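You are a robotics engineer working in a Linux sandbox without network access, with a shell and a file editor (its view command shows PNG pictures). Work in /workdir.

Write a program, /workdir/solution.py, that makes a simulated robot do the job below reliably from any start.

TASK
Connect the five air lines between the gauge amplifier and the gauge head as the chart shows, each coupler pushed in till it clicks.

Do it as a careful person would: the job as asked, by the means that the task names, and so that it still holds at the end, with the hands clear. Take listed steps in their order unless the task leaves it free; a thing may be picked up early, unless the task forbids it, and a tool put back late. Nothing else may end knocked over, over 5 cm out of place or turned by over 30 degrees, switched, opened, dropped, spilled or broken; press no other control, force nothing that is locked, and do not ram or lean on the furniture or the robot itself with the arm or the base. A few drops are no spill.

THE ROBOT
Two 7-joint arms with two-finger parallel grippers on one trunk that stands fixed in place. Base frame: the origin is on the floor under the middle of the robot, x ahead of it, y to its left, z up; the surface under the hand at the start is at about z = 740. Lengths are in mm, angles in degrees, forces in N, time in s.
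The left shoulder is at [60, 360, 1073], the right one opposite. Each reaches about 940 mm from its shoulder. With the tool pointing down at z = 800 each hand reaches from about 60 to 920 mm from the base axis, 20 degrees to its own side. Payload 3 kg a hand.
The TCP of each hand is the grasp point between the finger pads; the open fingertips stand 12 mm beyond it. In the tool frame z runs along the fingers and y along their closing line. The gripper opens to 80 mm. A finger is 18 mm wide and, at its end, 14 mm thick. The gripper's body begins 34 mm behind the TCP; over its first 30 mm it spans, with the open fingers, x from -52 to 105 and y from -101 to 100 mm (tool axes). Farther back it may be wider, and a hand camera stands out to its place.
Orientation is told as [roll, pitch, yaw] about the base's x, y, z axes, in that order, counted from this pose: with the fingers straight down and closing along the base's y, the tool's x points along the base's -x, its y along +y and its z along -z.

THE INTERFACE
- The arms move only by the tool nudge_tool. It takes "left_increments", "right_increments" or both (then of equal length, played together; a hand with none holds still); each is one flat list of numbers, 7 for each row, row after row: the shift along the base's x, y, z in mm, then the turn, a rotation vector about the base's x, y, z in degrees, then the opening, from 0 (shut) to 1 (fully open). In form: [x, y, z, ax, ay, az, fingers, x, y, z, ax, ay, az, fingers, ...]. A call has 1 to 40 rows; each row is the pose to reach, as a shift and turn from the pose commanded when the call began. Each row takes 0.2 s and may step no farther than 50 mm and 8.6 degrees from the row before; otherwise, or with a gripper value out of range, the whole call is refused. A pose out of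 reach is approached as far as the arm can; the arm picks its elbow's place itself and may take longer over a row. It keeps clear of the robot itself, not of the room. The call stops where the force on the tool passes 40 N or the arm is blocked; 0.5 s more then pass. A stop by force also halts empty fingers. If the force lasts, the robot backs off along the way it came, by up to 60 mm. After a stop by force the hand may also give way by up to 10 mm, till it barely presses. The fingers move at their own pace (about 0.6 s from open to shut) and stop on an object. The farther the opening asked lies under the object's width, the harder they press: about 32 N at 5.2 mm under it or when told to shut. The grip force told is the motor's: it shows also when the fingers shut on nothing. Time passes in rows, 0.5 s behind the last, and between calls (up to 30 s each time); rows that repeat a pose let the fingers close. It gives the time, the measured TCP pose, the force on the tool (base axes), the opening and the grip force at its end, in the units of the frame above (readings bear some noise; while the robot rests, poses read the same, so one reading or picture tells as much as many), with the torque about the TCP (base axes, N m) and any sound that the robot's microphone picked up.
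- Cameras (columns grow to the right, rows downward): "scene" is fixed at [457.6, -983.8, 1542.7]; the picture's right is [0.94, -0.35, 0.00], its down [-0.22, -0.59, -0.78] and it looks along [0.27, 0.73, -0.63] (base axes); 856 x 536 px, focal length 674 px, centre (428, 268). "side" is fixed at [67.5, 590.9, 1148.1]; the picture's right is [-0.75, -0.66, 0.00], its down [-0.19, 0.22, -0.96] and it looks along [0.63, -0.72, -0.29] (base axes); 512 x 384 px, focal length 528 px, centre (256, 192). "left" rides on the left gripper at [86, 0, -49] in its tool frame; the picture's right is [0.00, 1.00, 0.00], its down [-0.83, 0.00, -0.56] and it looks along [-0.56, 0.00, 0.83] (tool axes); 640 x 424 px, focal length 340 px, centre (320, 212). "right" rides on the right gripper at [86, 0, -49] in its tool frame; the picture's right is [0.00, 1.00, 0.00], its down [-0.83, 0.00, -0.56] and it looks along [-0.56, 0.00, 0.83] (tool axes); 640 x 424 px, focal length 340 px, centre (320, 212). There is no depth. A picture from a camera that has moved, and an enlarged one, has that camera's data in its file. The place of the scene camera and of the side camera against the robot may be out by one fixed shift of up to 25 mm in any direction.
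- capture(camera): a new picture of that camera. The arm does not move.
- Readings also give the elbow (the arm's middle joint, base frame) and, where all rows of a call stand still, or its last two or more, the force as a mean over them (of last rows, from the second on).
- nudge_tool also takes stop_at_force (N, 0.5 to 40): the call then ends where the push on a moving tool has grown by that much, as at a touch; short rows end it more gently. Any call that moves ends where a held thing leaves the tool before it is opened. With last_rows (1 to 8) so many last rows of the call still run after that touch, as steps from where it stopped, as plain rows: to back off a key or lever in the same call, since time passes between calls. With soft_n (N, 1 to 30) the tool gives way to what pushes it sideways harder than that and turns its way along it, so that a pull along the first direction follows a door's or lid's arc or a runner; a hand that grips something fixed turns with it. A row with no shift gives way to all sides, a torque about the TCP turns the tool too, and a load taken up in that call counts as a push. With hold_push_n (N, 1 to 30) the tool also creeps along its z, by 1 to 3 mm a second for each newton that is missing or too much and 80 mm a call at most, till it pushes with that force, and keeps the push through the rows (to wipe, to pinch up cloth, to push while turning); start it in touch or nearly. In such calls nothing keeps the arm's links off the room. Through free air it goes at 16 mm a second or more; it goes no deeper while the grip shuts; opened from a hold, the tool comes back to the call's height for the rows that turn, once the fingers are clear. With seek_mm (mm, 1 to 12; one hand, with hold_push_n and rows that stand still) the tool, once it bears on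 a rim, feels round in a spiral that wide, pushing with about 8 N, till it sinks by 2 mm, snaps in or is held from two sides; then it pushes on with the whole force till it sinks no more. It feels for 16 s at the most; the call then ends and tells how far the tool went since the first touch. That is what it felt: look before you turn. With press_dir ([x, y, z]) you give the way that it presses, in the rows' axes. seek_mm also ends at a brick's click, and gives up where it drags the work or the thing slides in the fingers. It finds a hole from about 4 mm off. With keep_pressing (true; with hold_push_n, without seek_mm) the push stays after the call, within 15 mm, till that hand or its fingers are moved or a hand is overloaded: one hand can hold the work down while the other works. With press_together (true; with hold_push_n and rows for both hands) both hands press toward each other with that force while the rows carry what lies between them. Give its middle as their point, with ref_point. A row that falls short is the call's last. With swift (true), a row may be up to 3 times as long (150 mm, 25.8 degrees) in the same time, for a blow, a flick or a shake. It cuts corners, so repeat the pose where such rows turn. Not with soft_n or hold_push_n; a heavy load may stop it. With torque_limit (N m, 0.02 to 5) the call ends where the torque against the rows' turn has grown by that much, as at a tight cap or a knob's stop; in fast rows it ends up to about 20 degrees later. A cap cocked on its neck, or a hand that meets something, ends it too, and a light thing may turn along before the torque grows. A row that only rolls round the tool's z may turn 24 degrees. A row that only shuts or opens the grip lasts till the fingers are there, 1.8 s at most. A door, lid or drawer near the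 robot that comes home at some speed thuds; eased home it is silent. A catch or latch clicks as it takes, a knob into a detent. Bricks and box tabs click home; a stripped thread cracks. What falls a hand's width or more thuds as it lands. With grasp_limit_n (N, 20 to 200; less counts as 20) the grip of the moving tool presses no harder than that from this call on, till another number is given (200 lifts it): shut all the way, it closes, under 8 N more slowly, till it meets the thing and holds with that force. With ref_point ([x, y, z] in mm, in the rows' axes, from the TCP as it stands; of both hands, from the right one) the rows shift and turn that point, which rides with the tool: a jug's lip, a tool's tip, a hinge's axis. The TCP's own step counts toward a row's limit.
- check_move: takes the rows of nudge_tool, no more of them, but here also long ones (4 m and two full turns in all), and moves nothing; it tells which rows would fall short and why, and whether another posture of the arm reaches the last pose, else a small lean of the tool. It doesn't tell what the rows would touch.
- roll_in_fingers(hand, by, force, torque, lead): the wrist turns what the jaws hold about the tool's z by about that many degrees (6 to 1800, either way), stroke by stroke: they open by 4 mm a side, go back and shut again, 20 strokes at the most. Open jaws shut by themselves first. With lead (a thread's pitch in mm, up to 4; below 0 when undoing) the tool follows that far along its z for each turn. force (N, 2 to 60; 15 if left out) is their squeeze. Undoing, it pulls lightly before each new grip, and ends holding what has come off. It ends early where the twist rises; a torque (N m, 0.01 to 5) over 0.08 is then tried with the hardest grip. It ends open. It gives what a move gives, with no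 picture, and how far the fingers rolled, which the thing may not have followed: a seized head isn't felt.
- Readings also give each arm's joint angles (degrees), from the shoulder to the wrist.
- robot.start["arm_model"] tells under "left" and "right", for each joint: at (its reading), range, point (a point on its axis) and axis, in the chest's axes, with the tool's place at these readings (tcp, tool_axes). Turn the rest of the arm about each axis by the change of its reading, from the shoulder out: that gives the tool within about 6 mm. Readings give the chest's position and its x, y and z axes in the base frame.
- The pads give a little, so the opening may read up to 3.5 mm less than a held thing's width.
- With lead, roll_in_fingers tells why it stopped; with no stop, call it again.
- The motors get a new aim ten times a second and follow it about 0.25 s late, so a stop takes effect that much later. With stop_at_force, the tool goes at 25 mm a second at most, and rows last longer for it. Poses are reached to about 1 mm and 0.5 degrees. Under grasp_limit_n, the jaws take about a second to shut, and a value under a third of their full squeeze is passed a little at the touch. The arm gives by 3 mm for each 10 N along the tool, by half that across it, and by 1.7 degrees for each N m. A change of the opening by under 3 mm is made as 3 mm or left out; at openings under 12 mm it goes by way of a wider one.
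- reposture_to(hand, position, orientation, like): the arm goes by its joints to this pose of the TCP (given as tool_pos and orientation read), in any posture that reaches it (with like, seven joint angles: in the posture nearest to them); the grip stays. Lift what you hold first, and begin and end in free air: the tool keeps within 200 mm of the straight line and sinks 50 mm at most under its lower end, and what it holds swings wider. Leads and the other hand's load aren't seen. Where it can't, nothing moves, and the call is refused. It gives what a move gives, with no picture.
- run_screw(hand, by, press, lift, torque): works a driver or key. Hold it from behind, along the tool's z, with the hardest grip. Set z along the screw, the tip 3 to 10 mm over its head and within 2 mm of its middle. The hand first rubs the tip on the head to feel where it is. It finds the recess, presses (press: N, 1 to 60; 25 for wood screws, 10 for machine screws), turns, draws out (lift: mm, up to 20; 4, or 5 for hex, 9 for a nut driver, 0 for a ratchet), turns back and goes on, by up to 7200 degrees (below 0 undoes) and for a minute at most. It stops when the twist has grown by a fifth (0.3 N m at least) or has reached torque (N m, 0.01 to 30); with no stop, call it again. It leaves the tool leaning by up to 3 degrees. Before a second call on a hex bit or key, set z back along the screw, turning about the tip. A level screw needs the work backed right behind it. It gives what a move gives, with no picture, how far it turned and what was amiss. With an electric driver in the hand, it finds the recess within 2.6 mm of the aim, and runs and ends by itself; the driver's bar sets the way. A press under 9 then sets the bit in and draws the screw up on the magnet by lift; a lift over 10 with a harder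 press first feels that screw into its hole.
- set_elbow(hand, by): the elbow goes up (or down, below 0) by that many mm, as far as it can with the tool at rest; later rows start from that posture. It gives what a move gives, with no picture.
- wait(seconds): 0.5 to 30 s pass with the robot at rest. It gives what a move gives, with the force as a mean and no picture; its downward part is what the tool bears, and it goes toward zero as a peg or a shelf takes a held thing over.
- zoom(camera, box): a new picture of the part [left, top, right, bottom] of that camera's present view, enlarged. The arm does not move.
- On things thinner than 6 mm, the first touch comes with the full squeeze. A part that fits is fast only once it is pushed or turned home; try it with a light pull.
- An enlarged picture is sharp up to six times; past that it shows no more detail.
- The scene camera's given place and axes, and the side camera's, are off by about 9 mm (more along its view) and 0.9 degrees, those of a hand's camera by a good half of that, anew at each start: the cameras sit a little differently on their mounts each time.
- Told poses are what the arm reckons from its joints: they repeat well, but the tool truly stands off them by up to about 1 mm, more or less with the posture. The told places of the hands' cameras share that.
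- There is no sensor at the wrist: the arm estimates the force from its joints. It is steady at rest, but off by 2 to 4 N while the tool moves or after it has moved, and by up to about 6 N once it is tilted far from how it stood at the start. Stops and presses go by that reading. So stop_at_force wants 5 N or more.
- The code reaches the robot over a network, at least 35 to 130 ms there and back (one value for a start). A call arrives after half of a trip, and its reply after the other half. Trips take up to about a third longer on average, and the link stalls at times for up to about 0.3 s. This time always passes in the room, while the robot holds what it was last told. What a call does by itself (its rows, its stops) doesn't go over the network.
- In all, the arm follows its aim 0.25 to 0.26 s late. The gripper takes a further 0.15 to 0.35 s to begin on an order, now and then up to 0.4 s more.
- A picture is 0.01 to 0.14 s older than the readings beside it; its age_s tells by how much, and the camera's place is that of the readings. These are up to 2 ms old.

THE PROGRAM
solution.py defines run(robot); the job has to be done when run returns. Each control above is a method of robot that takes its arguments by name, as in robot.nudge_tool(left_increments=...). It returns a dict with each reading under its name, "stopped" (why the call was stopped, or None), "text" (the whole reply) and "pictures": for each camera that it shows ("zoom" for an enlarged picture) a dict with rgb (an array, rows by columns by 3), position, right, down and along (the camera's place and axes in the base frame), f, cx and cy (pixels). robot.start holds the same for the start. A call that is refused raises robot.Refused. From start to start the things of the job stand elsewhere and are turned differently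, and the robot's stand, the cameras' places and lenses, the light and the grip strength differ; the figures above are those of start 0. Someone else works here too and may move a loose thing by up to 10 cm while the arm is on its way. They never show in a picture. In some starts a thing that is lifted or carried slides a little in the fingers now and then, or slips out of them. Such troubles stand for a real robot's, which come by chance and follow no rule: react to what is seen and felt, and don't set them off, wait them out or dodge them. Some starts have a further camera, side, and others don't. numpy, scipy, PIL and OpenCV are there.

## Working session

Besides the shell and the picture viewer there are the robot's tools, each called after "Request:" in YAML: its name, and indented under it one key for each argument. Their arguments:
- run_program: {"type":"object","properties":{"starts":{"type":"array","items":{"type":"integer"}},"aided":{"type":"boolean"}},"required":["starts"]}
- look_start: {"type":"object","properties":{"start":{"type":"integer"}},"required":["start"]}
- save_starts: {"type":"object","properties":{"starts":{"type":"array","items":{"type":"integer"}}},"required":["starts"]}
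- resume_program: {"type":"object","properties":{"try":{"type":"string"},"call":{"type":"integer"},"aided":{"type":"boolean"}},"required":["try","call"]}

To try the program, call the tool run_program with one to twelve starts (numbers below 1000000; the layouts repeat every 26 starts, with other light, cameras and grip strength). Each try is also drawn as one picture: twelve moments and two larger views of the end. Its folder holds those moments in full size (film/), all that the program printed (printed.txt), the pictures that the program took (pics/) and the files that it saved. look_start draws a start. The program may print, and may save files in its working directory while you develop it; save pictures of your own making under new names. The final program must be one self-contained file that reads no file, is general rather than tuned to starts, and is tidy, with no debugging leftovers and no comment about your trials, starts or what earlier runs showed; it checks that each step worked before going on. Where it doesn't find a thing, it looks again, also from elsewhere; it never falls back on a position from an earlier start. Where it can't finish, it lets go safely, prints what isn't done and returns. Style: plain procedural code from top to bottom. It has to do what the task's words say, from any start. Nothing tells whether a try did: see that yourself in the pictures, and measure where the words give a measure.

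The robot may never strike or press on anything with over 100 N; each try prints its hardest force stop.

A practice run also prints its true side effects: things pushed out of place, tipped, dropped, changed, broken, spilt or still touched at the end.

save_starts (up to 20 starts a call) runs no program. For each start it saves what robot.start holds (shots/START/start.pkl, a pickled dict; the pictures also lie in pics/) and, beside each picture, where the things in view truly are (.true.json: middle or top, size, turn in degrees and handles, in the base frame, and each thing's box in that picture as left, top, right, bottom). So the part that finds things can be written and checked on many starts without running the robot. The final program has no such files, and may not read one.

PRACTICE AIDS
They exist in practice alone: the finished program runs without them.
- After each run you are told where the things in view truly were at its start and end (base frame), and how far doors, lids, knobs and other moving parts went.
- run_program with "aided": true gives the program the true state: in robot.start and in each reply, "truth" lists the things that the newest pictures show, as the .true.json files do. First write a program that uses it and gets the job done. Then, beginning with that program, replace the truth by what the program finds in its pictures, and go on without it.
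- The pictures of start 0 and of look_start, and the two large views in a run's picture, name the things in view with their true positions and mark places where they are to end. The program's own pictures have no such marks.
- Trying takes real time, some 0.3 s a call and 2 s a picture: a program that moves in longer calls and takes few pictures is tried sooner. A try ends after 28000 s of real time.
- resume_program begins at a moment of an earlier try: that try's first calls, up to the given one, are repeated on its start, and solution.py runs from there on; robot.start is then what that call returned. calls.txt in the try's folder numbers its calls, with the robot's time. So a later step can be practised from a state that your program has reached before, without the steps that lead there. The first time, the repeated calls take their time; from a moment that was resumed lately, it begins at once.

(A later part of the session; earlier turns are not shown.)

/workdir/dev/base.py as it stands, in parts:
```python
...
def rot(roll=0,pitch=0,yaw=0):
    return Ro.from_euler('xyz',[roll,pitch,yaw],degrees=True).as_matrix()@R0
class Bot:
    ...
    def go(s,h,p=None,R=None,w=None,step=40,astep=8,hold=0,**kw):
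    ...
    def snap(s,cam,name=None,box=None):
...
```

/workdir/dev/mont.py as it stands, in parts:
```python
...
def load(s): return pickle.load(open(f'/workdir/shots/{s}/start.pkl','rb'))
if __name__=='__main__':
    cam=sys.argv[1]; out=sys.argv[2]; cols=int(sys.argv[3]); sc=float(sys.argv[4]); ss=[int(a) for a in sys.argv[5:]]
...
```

```bash
cd /workdir; ls runs runs/003_start3 runs/003_start3/*/; head -c 3500 runs/003_start3/printed.txt | tail -c 1500; cat runs/003_start3/calls.txt | cut -c1-200 | head; cat > dev/tile.py <<'EOF'
import sys,pickle,numpy as np,cv2
def rd(f):
    if f.endswith('.pkl'):
        d=pickle.load(open(f,'rb')); return d['pic']['rgb'][:,:,::-1].copy()
    return cv2.imread(f)
def tile(ims,cols,out,names=None):
    H=max(i.shape[0] for i in ims); W=max(i.shape[1] for i in ims)
    rows=(len(ims)+cols-1)//cols
    M=np.zeros((rows*H,cols*W,3),np.uint8)
    for k,i in enumerate(ims):
        i=i.copy()
        if names: cv2.putText(i,str(names[k]),(5,18),0,0.55,(0,255,255),2)
        M[k//cols*H:k//cols*H+i.shape[0],k%cols*W:k%cols*W+i.shape[1]]=i
    cv2.imwrite(out,M)
if __name__=='__main__':
    out=sys.argv[1]; cols=int(sys.argv[2]); sc=float(sys.argv[3]); fs=sys.argv[4:]
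    tile([cv2.resize(rd(f),None,fx=sc,fy=sc,interpolation=cv2.INTER_AREA if sc<1 else cv2.INTER_CUBIC) for f in fs],cols,out,[f.split('/')[-1][:-4] for f in fs])
EOF
ls *.pkl
```

```text
runs:
003_start3

runs/003_start3:
calls.txt
film
film.png
l1.pkl
l2.pkl
l3.pkl
pics
printed.txt
r1.pkl
r2.pkl
r3.pkl
r3z.pkl
r4.pkl
r5.pkl
r6.pkl
r7.pkl
r8.pkl
s1.pkl
solution.py

runs/003_start3/film/:
00_0s.png
01_0s.png
02_5s.png
03_5s.png
04_12s.png
05_12s.png
06_19s.png
07_19s.png
08_21s.png
09_21s.png
10_21s.png
11_21s.png

runs/003_start3/pics/:
000_left.json
000_left.png
000_right.json
000_right.png
000_scene.json
000_scene.png
000_side.json
000_side.png
002_right.json
002_right.png
004_right.json
004_right.png
006_right.json
006_right.png
007_zoom.json
007_zoom.png
010_right.json
010_right.png
012_right.json
012_right.png
014_right.json
014_right.png
017_right.json
017_right.png
020_right.json
020_right.png
023_left.json
023_left.png
025_left.json
025_left.png
027_left.json
027_left.png
028_scene.json
028_scene.png
7.0], [593.0, -271.0, 747.0], [555.0, 238.0, 747.0]], 'top_z': 747.0}, {'name': 'white coupler', 'centre': [553.0, 261.0, 747.0], 'size': [17.0, 15.0, 50.0], 'yaw': -176.0, 'tilt': 90, 'foot_top_z': [740.0, 755.0]}, {'name': 'white coupler', 'centre': [594.0, -294.0, 747.0], 'size': [17.0, 15.0, 50.0], 'yaw': -176.0, 'tilt': 90, 'foot_top_z': [740.0, 755.0]}, {'name': 'gauge head', 'centre': [806.0, -82.0, 795.0], 'size': [235.0, 170.0, 110.0], 'yaw': -86.0, 'tilt': 0, 'foot_top_z': [740.0, 850.0]}]
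right t 1.6 rt 0.7 cmd [600. -82. 900.] got [600.0, -81.7, 899.5] [-0.1, 0.0, 0.1] F [-0.9, 0.9, 0.8] w 80.0 0.1 stop None []
time: 1.6
left_tool_pos: [501.3, 319.1, 1115.7]
left_orientation: [-0.1, 0.0, 0.1]
left_contact_force: [-0.3, -0.9, 0.2]
left_wrist_torque: [0.15, -0.15, 0.14]
left_width: 80.0
left_finger_force: 0.0
left_joint angles: [2.0, -19.9, 2.9, 133.1, 1.2, 66.8, 4.4]
left_elbow: [30.0, 356.9, 1398.0]
right_tool_pos: [600.0, -81.7, 899.5]
right_orientation: [-0.1, 0.0, 0.1]
right_contact_force: [-0.9, 0.9, 0.8]
right_wrist_torque: [-0.15, -0.19, 0.04]
right_width: 80.0
right_finger_force: 0.1
right_joint angles: [18.5, 23.1, 9.1, 114.4, -5.4, 42.9, 30.8]
right_elbow: [244.1, -284.0, 1331.9]
right joints allow a turn about the tool's z of: [130.0, -270.0]
chest position: [-0.3, -0.1, 1073.1]
chest axes: [[1.0, 0.0, 0.0001], [0.0, 1.0, 0.0001], [-0.0001, -0.0001, 1.0]]
dict_keys(['stopped', 'text', 'time', 'left_tool_pos', 'left_orientation', 'left_contact_force', 'le1 1.6 s nudge_tool
2 1.6 s capture
3 2.8 s nudge_tool
4 2.8 s capture
5 4.3 s nudge_tool
6 4.3 s capture
7 4.4 s zoom
8 5.4 s nudge_tool
9 5.4 s capture
10 7.3 s nudge_toolls: cannot access '*.pkl': No such file or directory
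```

```bash
cd /workdir; R=runs/003_start3; python3 dev/tile.py dev/v/a.png 3 1 $R/r[1-8]*.pkl $R/l*.pkl
```

```text
(no output)
```

View /workdir/dev/v/a.png

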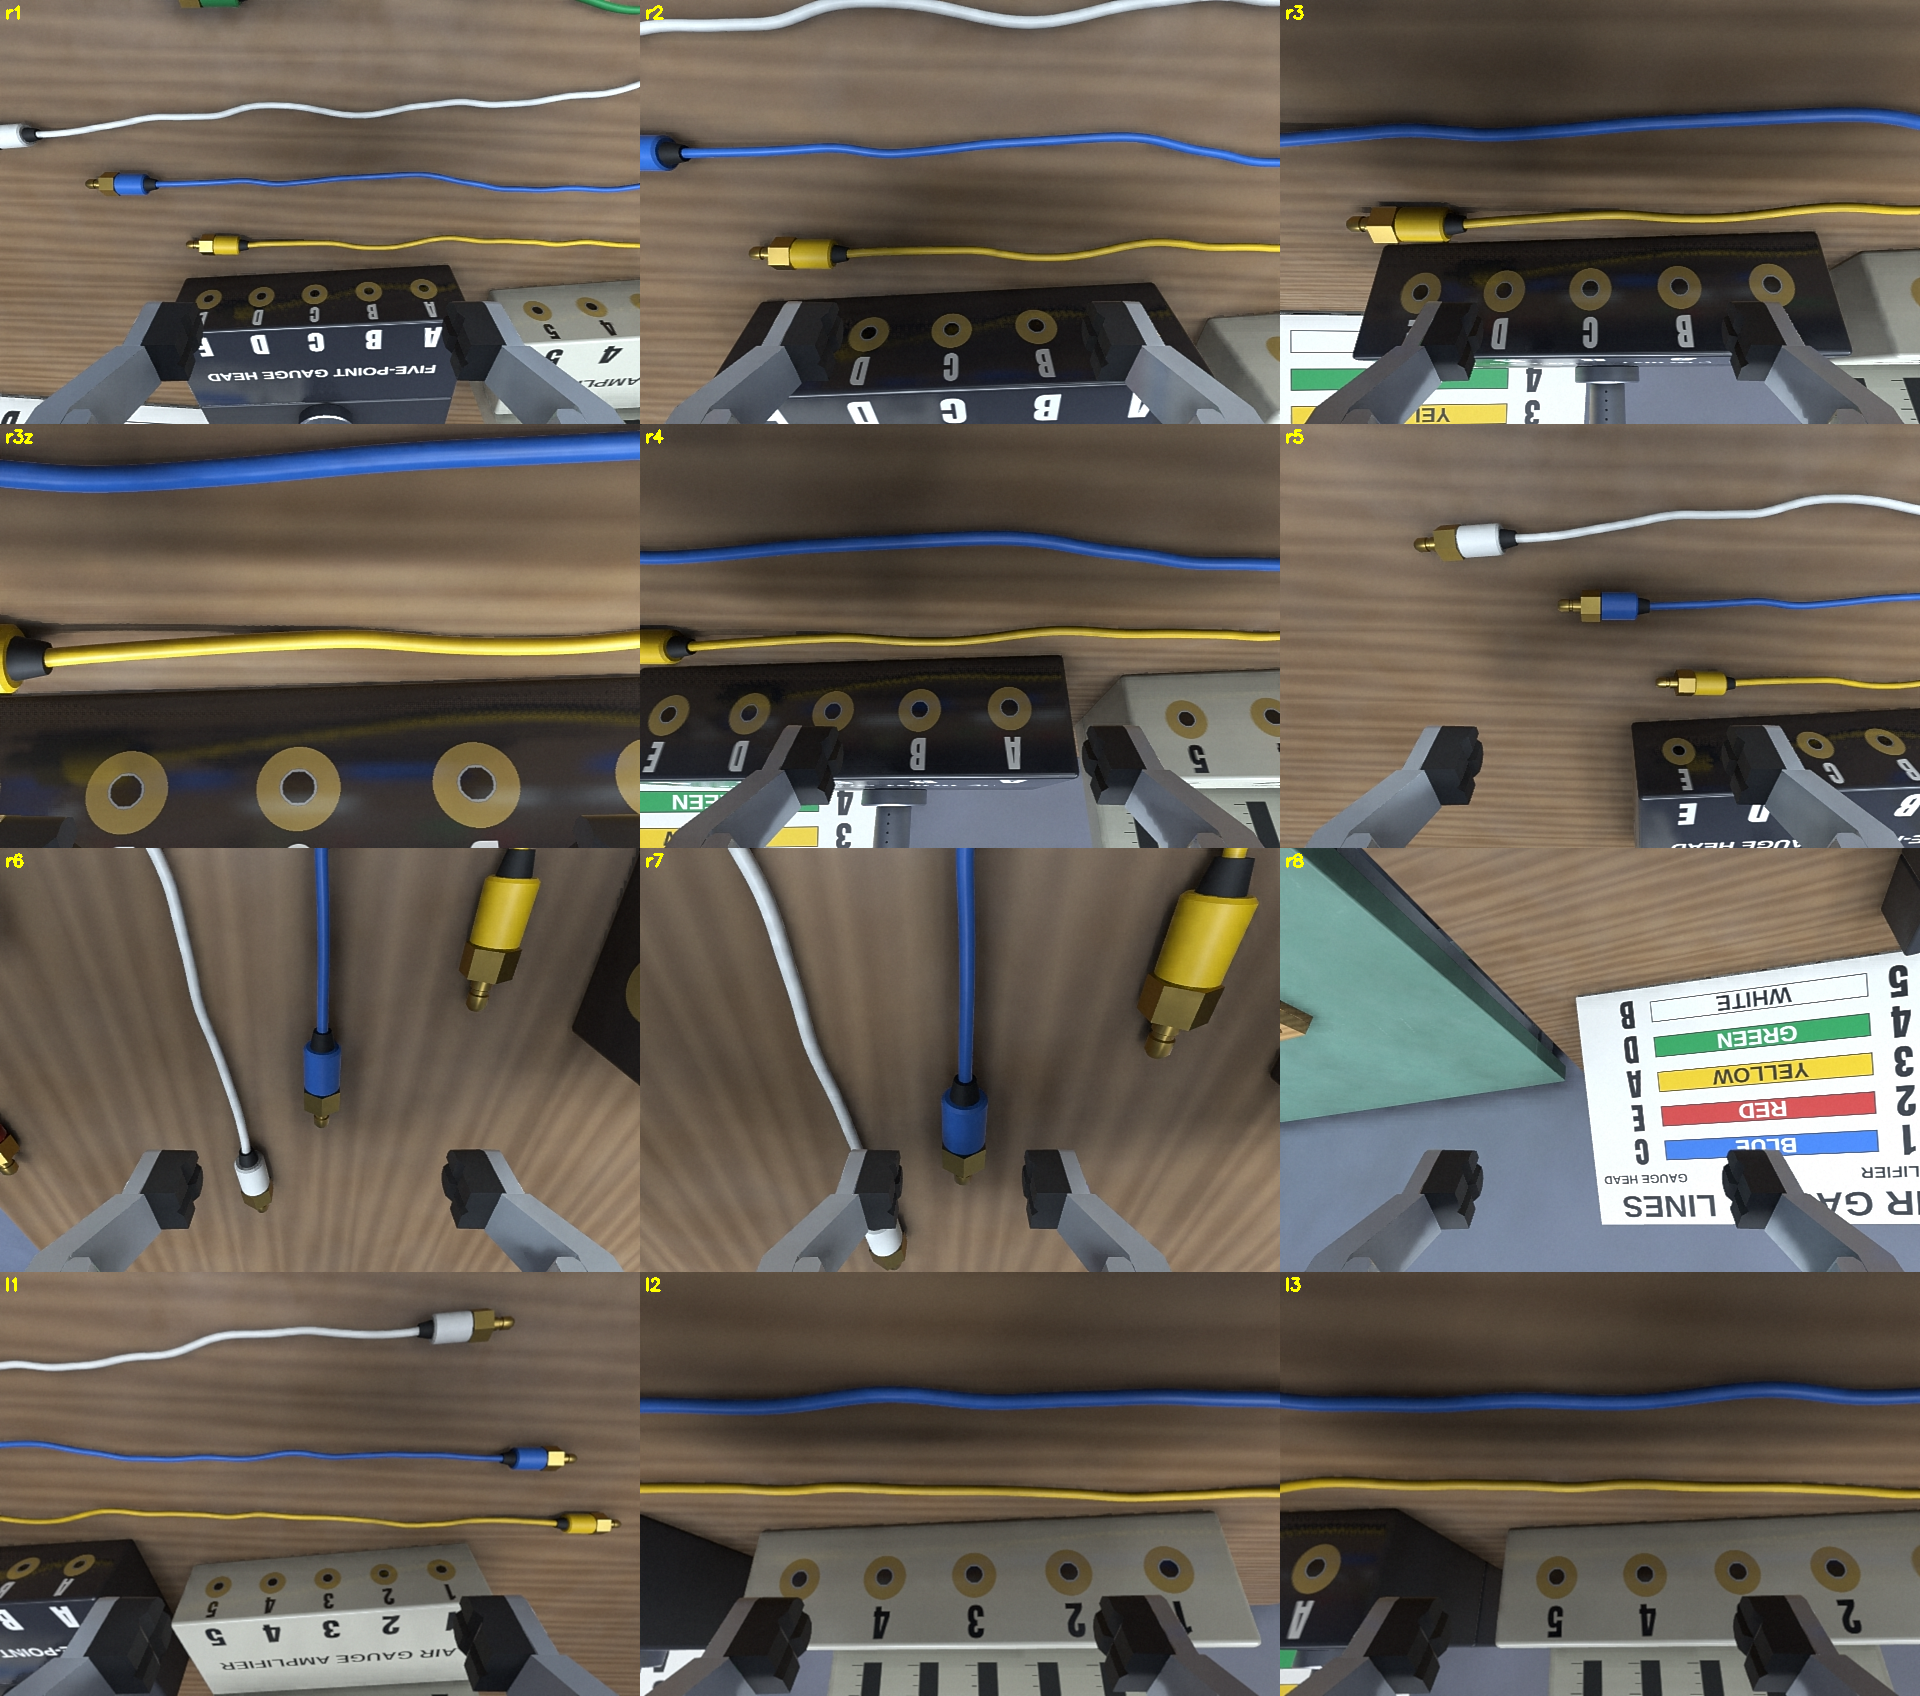

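View /workdir/runs/003_start3/film.png

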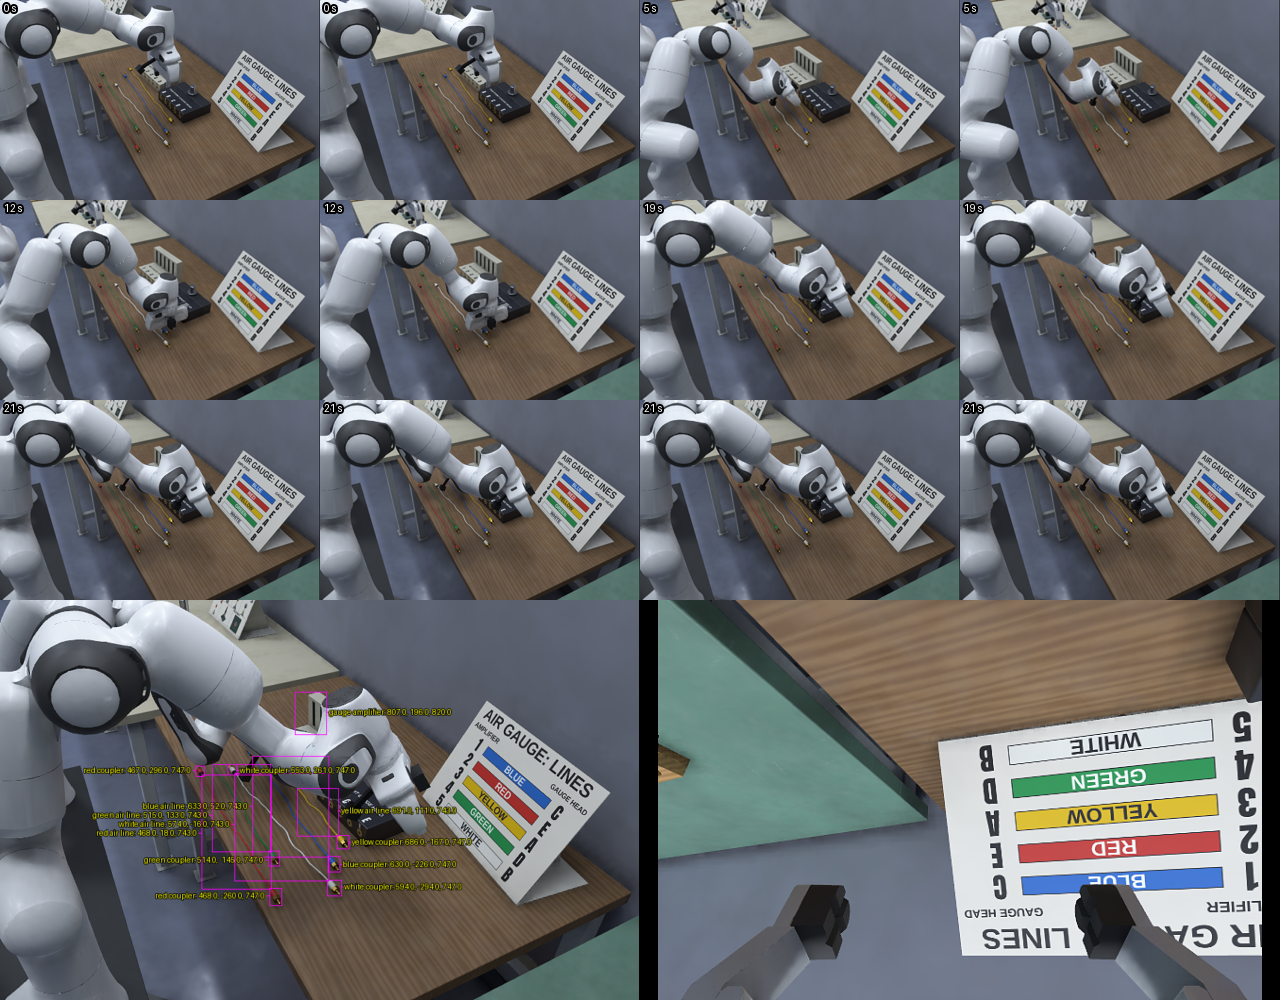

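```bash
cd /workdir; cat > dev/g1.py <<'EOF'
import pickle,numpy as np,cv2
from scipy.optimize import least_squares
from scipy.spatial.transform import Rotation as Ro
np.set_printoptions(precision=2,suppress=True,linewidth=200)
R0=np.diag([-1.,1.,-1.])
def rings(rgb):
    im=cv2.GaussianBlur(rgb.astype(np.float32),(0,0),0.8)
    y=(np.minimum(im[...,0],im[...,1])-im[...,2])
    out=[]
    for th in (20,25,30,35,40):
        cs,hi=cv2.findContours((y>th).astype(np.uint8),cv2.RETR_CCOMP,cv2.CHAIN_APPROX_NONE)
        for c,h in zip(cs,hi[0]):
            if h[3]>=0 or h[2]<0 or len(c)<30 or len(c)>400: continue
            e=cv2.fitEllipse(c); a=cv2.contourArea(c)
            q=abs(a/(np.pi*e[1][0]*e[1][1]/4)-1)
            if q<0.01 and not any(np.hypot(e[0][0]-o[0][0],e[0][1]-o[0][1])<5 for o in out): out.append(e)
    return sorted(out)
for n in 'r1 r2 r3 r3z r4 r5 l1 l2 l3'.split():
    d=pickle.load(open(f'runs/003_start3/{n}.pkl','rb'))
    print(n,[np.round([*e[0],*e[1]],1).tolist() for e in rings(d['pic']['rgb'])])
EOF
python3 dev/g1.py; python3 - <<'EOF'
import sys; sys.path.insert(0,'/workdir/dev')
from tile import *
R='/workdir/runs/003_start3/'
a=rd(R+'r3.pkl')[190:380,50:250]; b=rd(R+'r7.pkl')[0:220,440:640]; c=rd(R+'r7.pkl')[200:400,200:450];d=rd(R+'r5.pkl')[150:300,260:480]
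tile([cv2.resize(i,None,fx=4,fy=4,interpolation=cv2.INTER_CUBIC) for i in (a,b,c,d)],2,'/workdir/dev/v/a.png')
EOF
```

```text
r1 [[208.3, 299.1, 16.3, 25.5], [261.0, 296.6, 17.9, 25.2], [314.4, 294.1, 18.5, 25.4], [423.3, 288.8, 15.9, 25.3], [537.3, 310.8, 17.7, 30.1], [591.4, 307.0, 17.3, 33.2]]
r2 [[228.0, 334.5, 29.0, 41.6], [311.3, 330.3, 32.2, 39.2], [395.8, 326.1, 32.3, 40.9]]
r3 [[309.9, 288.7, 39.1, 41.4], [399.1, 287.2, 40.4, 42.8]]
r3z [[297.9, 364.5, 82.6, 85.3], [476.1, 360.8, 83.3, 89.1]]
r4 [[28.2, 291.1, 30.7, 46.6], [109.4, 288.7, 32.8, 45.1], [368.8, 284.3, 39.2, 43.4], [546.0, 295.1, 35.0, 45.3]]
r5 [[398.8, 327.5, 23.0, 30.4], [534.9, 320.7, 22.5, 39.2], [604.7, 317.2, 20.8, 42.2]]
l1 [[218.1, 314.8, 17.8, 26.9], [272.2, 310.7, 19.7, 26.3], [327.2, 306.6, 20.6, 26.0], [383.4, 302.1, 19.5, 26.9], [440.9, 297.6, 19.1, 28.3]]
l2 [[159.2, 306.6, 35.7, 44.1], [244.3, 305.3, 39.1, 44.6], [333.9, 302.9, 42.1, 43.7], [428.4, 300.5, 42.0, 46.9], [528.5, 297.7, 42.0, 52.8]]
l3 [[35.5, 296.8, 37.8, 55.6], [276.4, 305.1, 38.3, 42.5], [364.6, 302.7, 40.8, 43.1], [457.2, 300.2, 40.3, 47.3], [555.2, 297.5, 39.8, 52.6]]
```

View /workdir/dev/v/a.png

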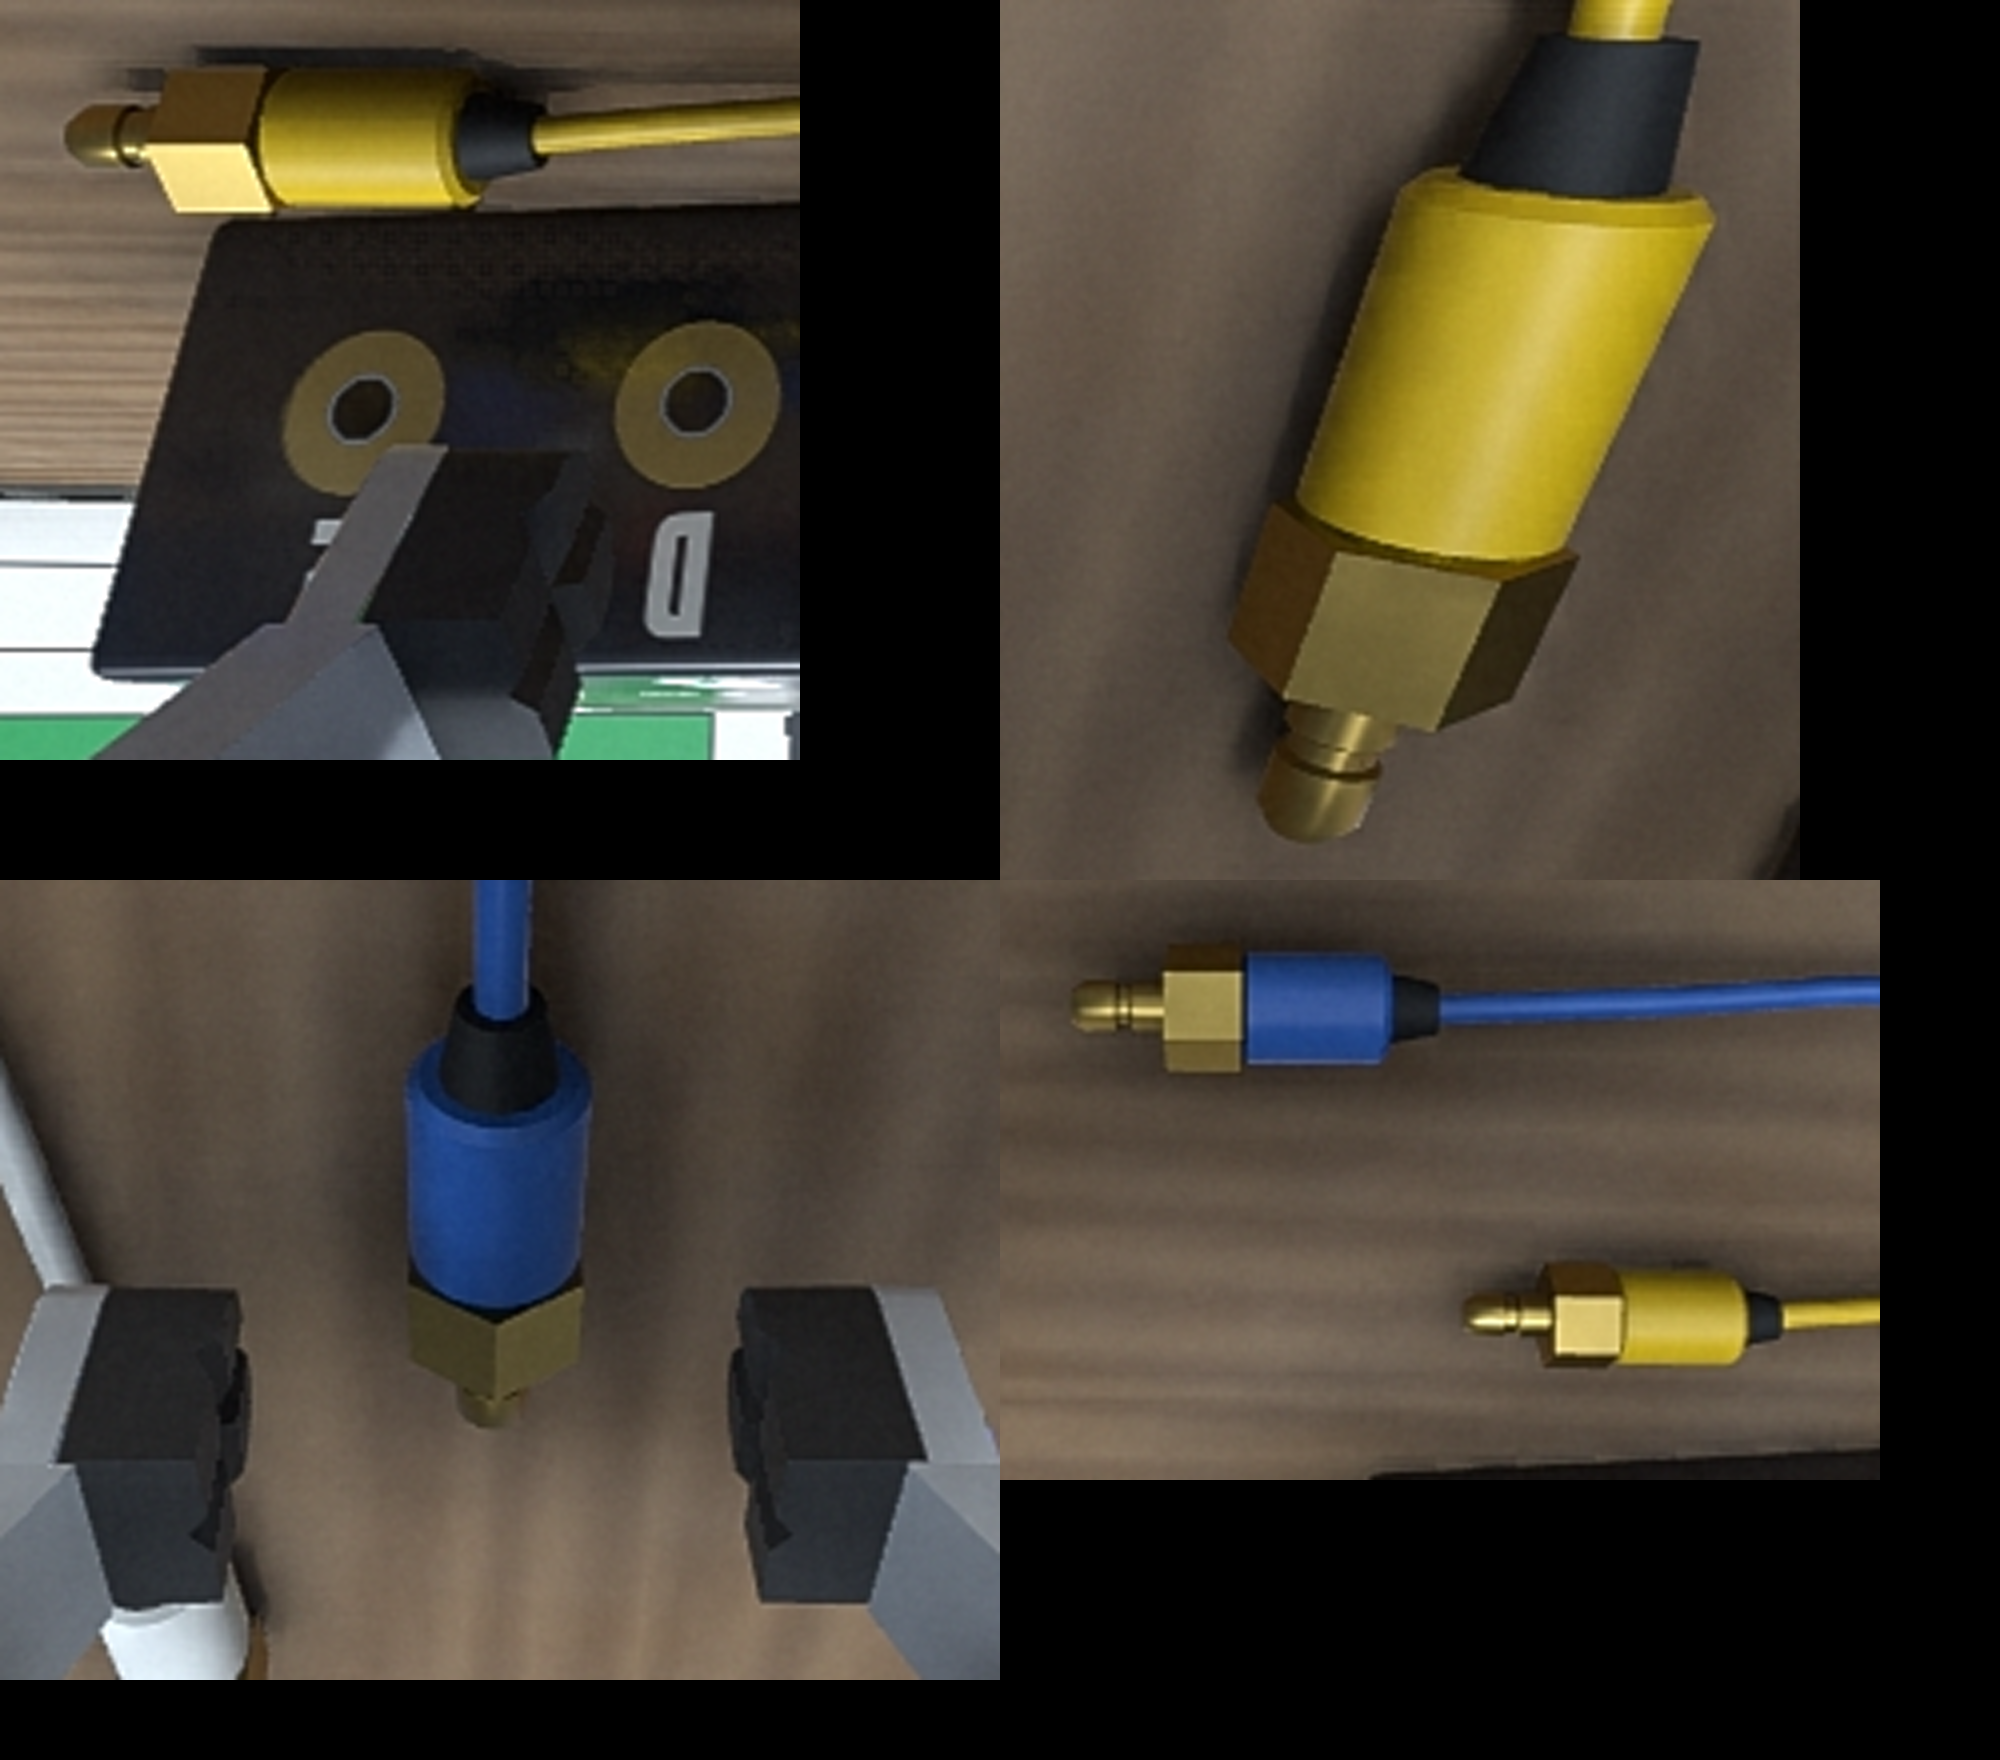

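```bash
cd /workdir; cat > dev/g2.py <<'EOF'
import sys,io,contextlib
with contextlib.redirect_stdout(io.StringIO()):
    exec(open('dev/g1.py').read())
def face(b,k,pitch,h):
    a=np.radians(b[2]); return np.array([b[0]-np.sin(a)*(2-k)*pitch,b[1]+np.cos(a)*(2-k)*pitch,h])
def proj(pic,e,X):
    R=np.stack([pic['right'],pic['down'],pic['along']],1); c=pic['position']+R@e[:3]; R=R@Ro.from_rotvec(e[3:6],degrees=True).as_matrix()
    v=(X-c)@R; return np.array([pic['cx']-.5,pic['cy']-.5])+pic['f']*v[...,:2]/v[...,2:]
obs=[]
B=[[721,-88,4],[732,188,6]]
for n in 'r1 r2 r3 r3z r4 r5 l1 l2 l3'.split():
    d=pickle.load(open(f'runs/003_start3/{n}.pkl','rb'))
    for e in rings(d['pic']['rgb']):
        c=[(np.linalg.norm(proj(d['pic'],np.zeros(6),face(B[b],k,40,768))-e[0]),b,k) for b in (0,1) for k in range(5)]
        _,b,k=min(c); obs.append((n,d['pic'],b,k,np.array(e[0]),e)); print(n,b,k,round(_,1),end=' | ')
def res(x):
    r=[proj(p,x[:6] if n[0]=='r' else x[6:12],face(x[12+3*b:15+3*b],k,x[18],x[19]))-u for n,p,b,k,u,e in obs]
    return np.concatenate(r+[x[:12]/np.array([5,5,8,.5,.5,.5]*2)*0.3])
s=least_squares(res,np.r_[np.zeros(12),B[0],B[1],40,768.])
print();print(s.x, np.std(s.fun)); print(s.fun.reshape(-1,2).T)
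x=s.x
def back(n,u,x0):
    d=pickle.load(open(f'runs/003_start3/{n}.pkl','rb'));e=x[:6] if n[0]=='r' else x[6:12]
    b=x[12:15] if n[0]=='r' else x[15:18]
    f=lambda t:proj(d['pic'],e,face(b,2-t[0],1,t[1]))-u
    return least_squares(f,[0,770.]).x
print('head top edge',back('r3',[310,362],0),'bottom',back('r3',[310,238],0),'ring',back('r3z',[297.9+41.5,364.5],0),'hole',back('r3z',[297.9+15.5,364.5],0),back('r3z',[297.9+18,364.5],0))
print('amp top edge',back('l2',[334,374],0),'bottom',back('l2',[334,247],0))
EOF
python3 dev/g2.py
```

```text
r1 0 4 6.5 | r1 0 3 6.6 | r1 0 2 7.4 | r1 0 0 11.1 | r1 1 4 17.6 | r1 1 3 15.4 | r2 0 3 13.7 | r2 0 2 14.8 | r2 0 1 15.9 | r3 0 2 13.1 | r3 0 1 13.5 | r3z 0 2 25.7 | r3z 0 1 26.7 | r4 0 4 18.9 | r4 0 3 20.2 | r4 0 0 22.1 | r4 1 4 31.2 | r5 0 4 18.1 | r5 0 2 15.6 | r5 0 1 14.4 | l1 1 4 13.7 | l1 1 3 8.4 | l1 1 2 4.1 | l1 1 1 5.5 | l1 1 0 11.1 | l2 1 4 23.3 | l2 1 3 14.3 | l2 1 2 5.1 | l2 1 1 7.9 | l2 1 0 20.3 | l3 0 0 2.9 | l3 1 4 21.3 | l3 1 3 12.1 | l3 1 2 4.5 | l3 1 1 12.2 | 
[ -2.84   2.62 -13.47   0.03  -0.25   0.02   1.81   0.82   5.34  -0.68  -0.01   0.26 721.85 -89.96   4.13 732.4  187.34   6.24  44.13 767.73] 0.38362736998886926
[[-0.04 -0.14 -0.25 -0.31 -0.19 -0.15  0.54 -0.03 -0.17 -1.09 -1.18  0.67  0.62  0.3  -0.39 -0.1   0.19 -0.48  0.15  0.36 -0.15 -0.17  0.09  0.16  0.17  0.09 -0.05 -0.05  0.07  0.07 -0.03  0.11
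  -0.07  0.01 -0.2  -0.17 -0.51 -0.15  0.11  0.2  -0.01]
 [-0.12 -0.16 -0.25 -0.13 -0.16 -0.06 -0.62 -0.11  0.35 -0.43 -0.87 -0.17 -0.39  0.46  1.23  0.38  0.35 -0.14  0.51  0.87 -0.19 -0.13 -0.21  0.11  0.29  0.54 -0.37 -0.45 -0.53 -0.45 -0.07  0.4
   0.35  0.37  0.38  0.16  0.02  0.01  0.05 -0.41  0.15]]
head top edge [  0.87 801.58] bottom [  0.38 740.8 ] ring [ 10.24 768.  ] hole [  3.72 767.86] [  4.35 767.87]
amp top edge [ -0.64 798.6 ] bottom [  0.76 739.8 ]
```

```bash
cd /workdir; cat > dev/e2.py <<'EOF'
def show(L):
    for t in L.get('truth',[]):
        if t['name'].startswith('gauge') or t['name']=='yellow coupler': print('    ',t['name'],t['centre'],t['yaw'],t['tilt'])
def snd(L):
    for l in L['text'].split('\n'):
        if not l.startswith(('left','right','chest','time')): print('   >>',l)
def dirv(a): return np.array([np.cos(np.radians(a)),np.sin(np.radians(a)),0])
def cap(b,cam,name):
    b.snap(cam,name); show(pickle.load(open(name+'.pkl','rb')))
def run(robot):
    b=Bot(robot)
    for h,c,a,port,pa in (('left',[695,389,753.5],89,[732.4,187.3,768],6.2),('right',[686,-167,753.5],-91,[715.5,-2.2,768],4.1)):
        g=np.array(c)-8*dirv(a)
        b.go(h,g+[0,0,60],rot(0,0,a),w=32); cap(b,h,h[0]+'1')
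        b.go(h,g,step=15); cap(b,h,h[0]+'2')
        snd(b.go(h,g,w=0,hold=4)); cap(b,h,h[0]+'3')
        b.go(h,g+[0,0,80],step=20); cap(b,h,h[0]+'4')
        P=np.array(port)+[0,0,6]
        b.go(h,P-dirv(pa)*70+[0,0,60],rot(0,0,pa),step=20,astep=6); cap(b,h,h[0]+'5'); cap(b,'scene',h[0]+'5s')
        b.go(h,P-dirv(pa)*45,step=20); cap(b,h,h[0]+'6')
        for d in (36,34,32,30,28,26,24,22,21,20,19,18,17,16):
            L=b.go(h,P-dirv(pa)*d,hold=2); snd(L)
            if abs(L[h+'_contact_force'][0])>28 or L['stopped']: break
        cap(b,h,h[0]+'7'); cap(b,'side',h[0]+'7s')
        b.go(h,P-dirv(pa)*20,hold=2)
        snd(b.go(h,P-dirv(pa)*22,hold=2))
        b.go(h,P-dirv(pa)*20,hold=2)
        b.go(h,w=28,hold=4); cap(b,h,h[0]+'8')
        b.go(h,P-dirv(pa)*20+[0,0,70],step=20); cap(b,h,h[0]+'9')
        b.go(h,[560,330 if h=='left' else -330,1000],rot(),w=80); cap(b,'scene',h[0]+'9s')
EOF
cat dev/base.py dev/e2.py > solution.py
```

```text
(no output)
```

Request:
run_program:
  starts: [3]
  aided: true

```text
start 3: the program ran to its end; ended at 78 s after 76 calls; force stops 1, the hardest at 47 N; side effects: none; picture: runs/004_start3/film.png
truly, at the start (base frame, mm): blue air line middle [633.0, 52.0, 743.0]; blue coupler middle [636.0, 330.0, 747.0], turned 179.0 degrees; blue coupler middle [630.0, -226.0, 747.0], turned 179.0 degrees; red air line middle [468.0, 18.0, 743.0]; red coupler middle [467.0, 296.0, 747.0], turned -180.0 degrees; red coupler middle [468.0, -260.0, 747.0], turned -180.0 degrees; yellow air line middle [691.0, 111.0, 743.0]; yellow coupler middle [695.0, 389.0, 747.0], turned 179.0 degrees; yellow coupler middle [686.0, -167.0, 747.0], turned 179.0 degrees; green air line middle [515.0, 133.0,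 743.0]; green coupler middle [518.0, 412.0, 747.0], turned 180.0 degrees; green coupler middle [514.0, -145.0, 747.0], turned 180.0 degrees; white air line middle [574.0, -16.0, 743.0]; white coupler middle [553.0, 261.0, 747.0], turned -176.0 degrees; white coupler middle [594.0, -294.0, 747.0], turned -176.0 degrees; gauge head middle [806.0, -82.0, 795.0], turned -86.0 degrees
truly, at the end (base frame, mm): blue air line middle [633.0, 52.0, 743.0]; blue coupler middle [636.0, 330.0, 747.0], turned 179.0 degrees; blue coupler middle [630.0, -226.0, 747.0], turned 179.0 degrees; red air line middle [468.0, 18.0, 743.0]; red coupler middle [467.0, 296.0, 747.0], turned -180.0 degrees; red coupler middle [468.0, -260.0, 747.0], turned -180.0 degrees; yellow air line middle [672.0, 13.0, 749.0]; yellow coupler middle [720.0, 187.0, 768.0], turned 97.0 degrees; yellow coupler middle [675.0, -236.0, 748.0], turned 161.0 degrees; green air line middle [515.0, 133.0, 743.0]; green coupler middle [518.0, 412.0, 747.0], turned 180.0 degrees; green coupler middle [514.0, -145.0, 747.0], turned 180.0 degrees; white air line middle [574.0, -16.0, 743.0]; white coupler middle [553.0, 261.0, 747.0], turned -176.0 degrees; white coupler middle [594.0, -294.0, 747.0], turned -176.0 degrees; gauge amplifier middle [807.0, 196.0, 820.0], turned -84.0 degrees
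rdest at 47 N
right t 64.0 rt 0.5 cmd [696.55  -3.56 774.  ] got [698.6, -3.0, 798.1] [1.9, 0.5, 3.8] F [-1.1, 0.5, -0.3] w 0.0 32.1 stop None []
   >> stops so far: 1, the hardest at 47 N
right t 65.1 rt 0.5 cmd [697.55  -3.49 774.  ] got [700.0, -3.4, 798.2] [1.8, 0.5, 3.8] F [-0.9, 0.8, -0.7] w 0.0 31.7 stop None []
   >> stops so far: 1, the hardest at 47 N
right t 66.3 rt 0.5 cmd [698.54  -3.42 774.  ] got [701.2, -2.8, 798.1] [1.8, 0.5, 3.8] F [-1.3, 0.4, -1.3] w 0.0 31.9 stop None []
   >> stops so far: 1, the hardest at 47 N
right t 67.4 rt 0.7 cmd [699.54  -3.34 774.  ] got [702.4, -3.6, 798.2] [1.9, 0.5, 3.8] F [-1.6, 1.0, -0.6] w 0.0 31.4 stop None []
   >> stops so far: 1, the hardest at 47 N
snap right r7 (424, 640, 3) 340.0 rt 0.4
     yellow coupler [720.0, 187.0, 768.0] 97.0 90
     yellow coupler [675.0, -236.0, 748.0] 161.0 90
     gauge head [806.0, -82.0, 795.0] -86.0 0
snap side r7s (384, 512, 3) 472.8 rt 0.3
     yellow coupler [720.0, 187.0, 768.0] 97.0 90
     yellow coupler [675.0, -236.0, 748.0] 161.0 90
     gauge head [806.0, -82.0, 795.0] -86.0 0
right t 68.7 rt 0.5 cmd [695.55  -3.63 774.  ] got [697.8, -3.3, 797.9] [1.9, 0.5, 3.8] F [0.0, 0.5, -0.1] w 0.0 31.8 stop None []
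right t 69.8 rt 0.5 cmd [693.56  -3.77 774.  ] got [696.3, -3.7, 797.7] [1.8, 0.5, 3.8] F [-0.5, 0.5, -0.9] w 0.0 31.6 stop None []
   >> stops so far: 1, the hardest at 47 N
right t 71.0 rt 0.5 cmd [695.55  -3.63 774.  ] got [698.2, -3.1, 798.2] [1.9, 0.5, 3.8] F [-1.1, 0.6, -0.4] w 0.0 31.8 stop None []
right t 72.9 rt 0.8 cmd [695.55  -3.63 774.  ] got [698.2, -3.1, 798.2] [1.9, 0.5, 3.8] F [-1.0, 0.7, -0.4] w 28.1 0.0 stop None []
snap right r8 (424, 640, 3) 340.0 rt 0.6
     yellow coupler [720.0, 187.0, 768.0] 97.0 90
     yellow coupler [675.0, -236.0, 748.0] 161.0 90
     gauge head [806.0, -82.0, 795.0] -86.0 0
right t 74.3 rt 0.6 cmd [695.55  -3.63 844.  ] got [697.8, -3.5, 868.1] [1.9, 0.4, 3.8] F [-0.8, 0.5, -0.7] w 28.1 0.2 stop None []
snap right r9 (424, 640, 3) 340.0 rt 0.4
     yellow coupler [720.0, 187.0, 768.0] 97.0 90
     yellow coupler [675.0, -236.0, 748.0] 161.0 90
     gauge head [806.0, -82.0, 795.0] -86.0 0
right t 77.7 rt 1.4 cmd [ 560. -330. 1000.] got [563.5, -328.8, 1024.1] [2.0, 0.7, -0.2] F [-0.1, 2.4, -0.5] w 80.0 0.0 stop None []
snap scene r9s (536, 856, 3) 736.3 rt 0.6
     yellow coupler [720.0, 187.0, 768.0] 97.0 90
     yellow coupler [675.0, -236.0, 748.0] 161.0 90
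     gauge amplifier [807.0, 196.0, 820.0] -84.0 0
```

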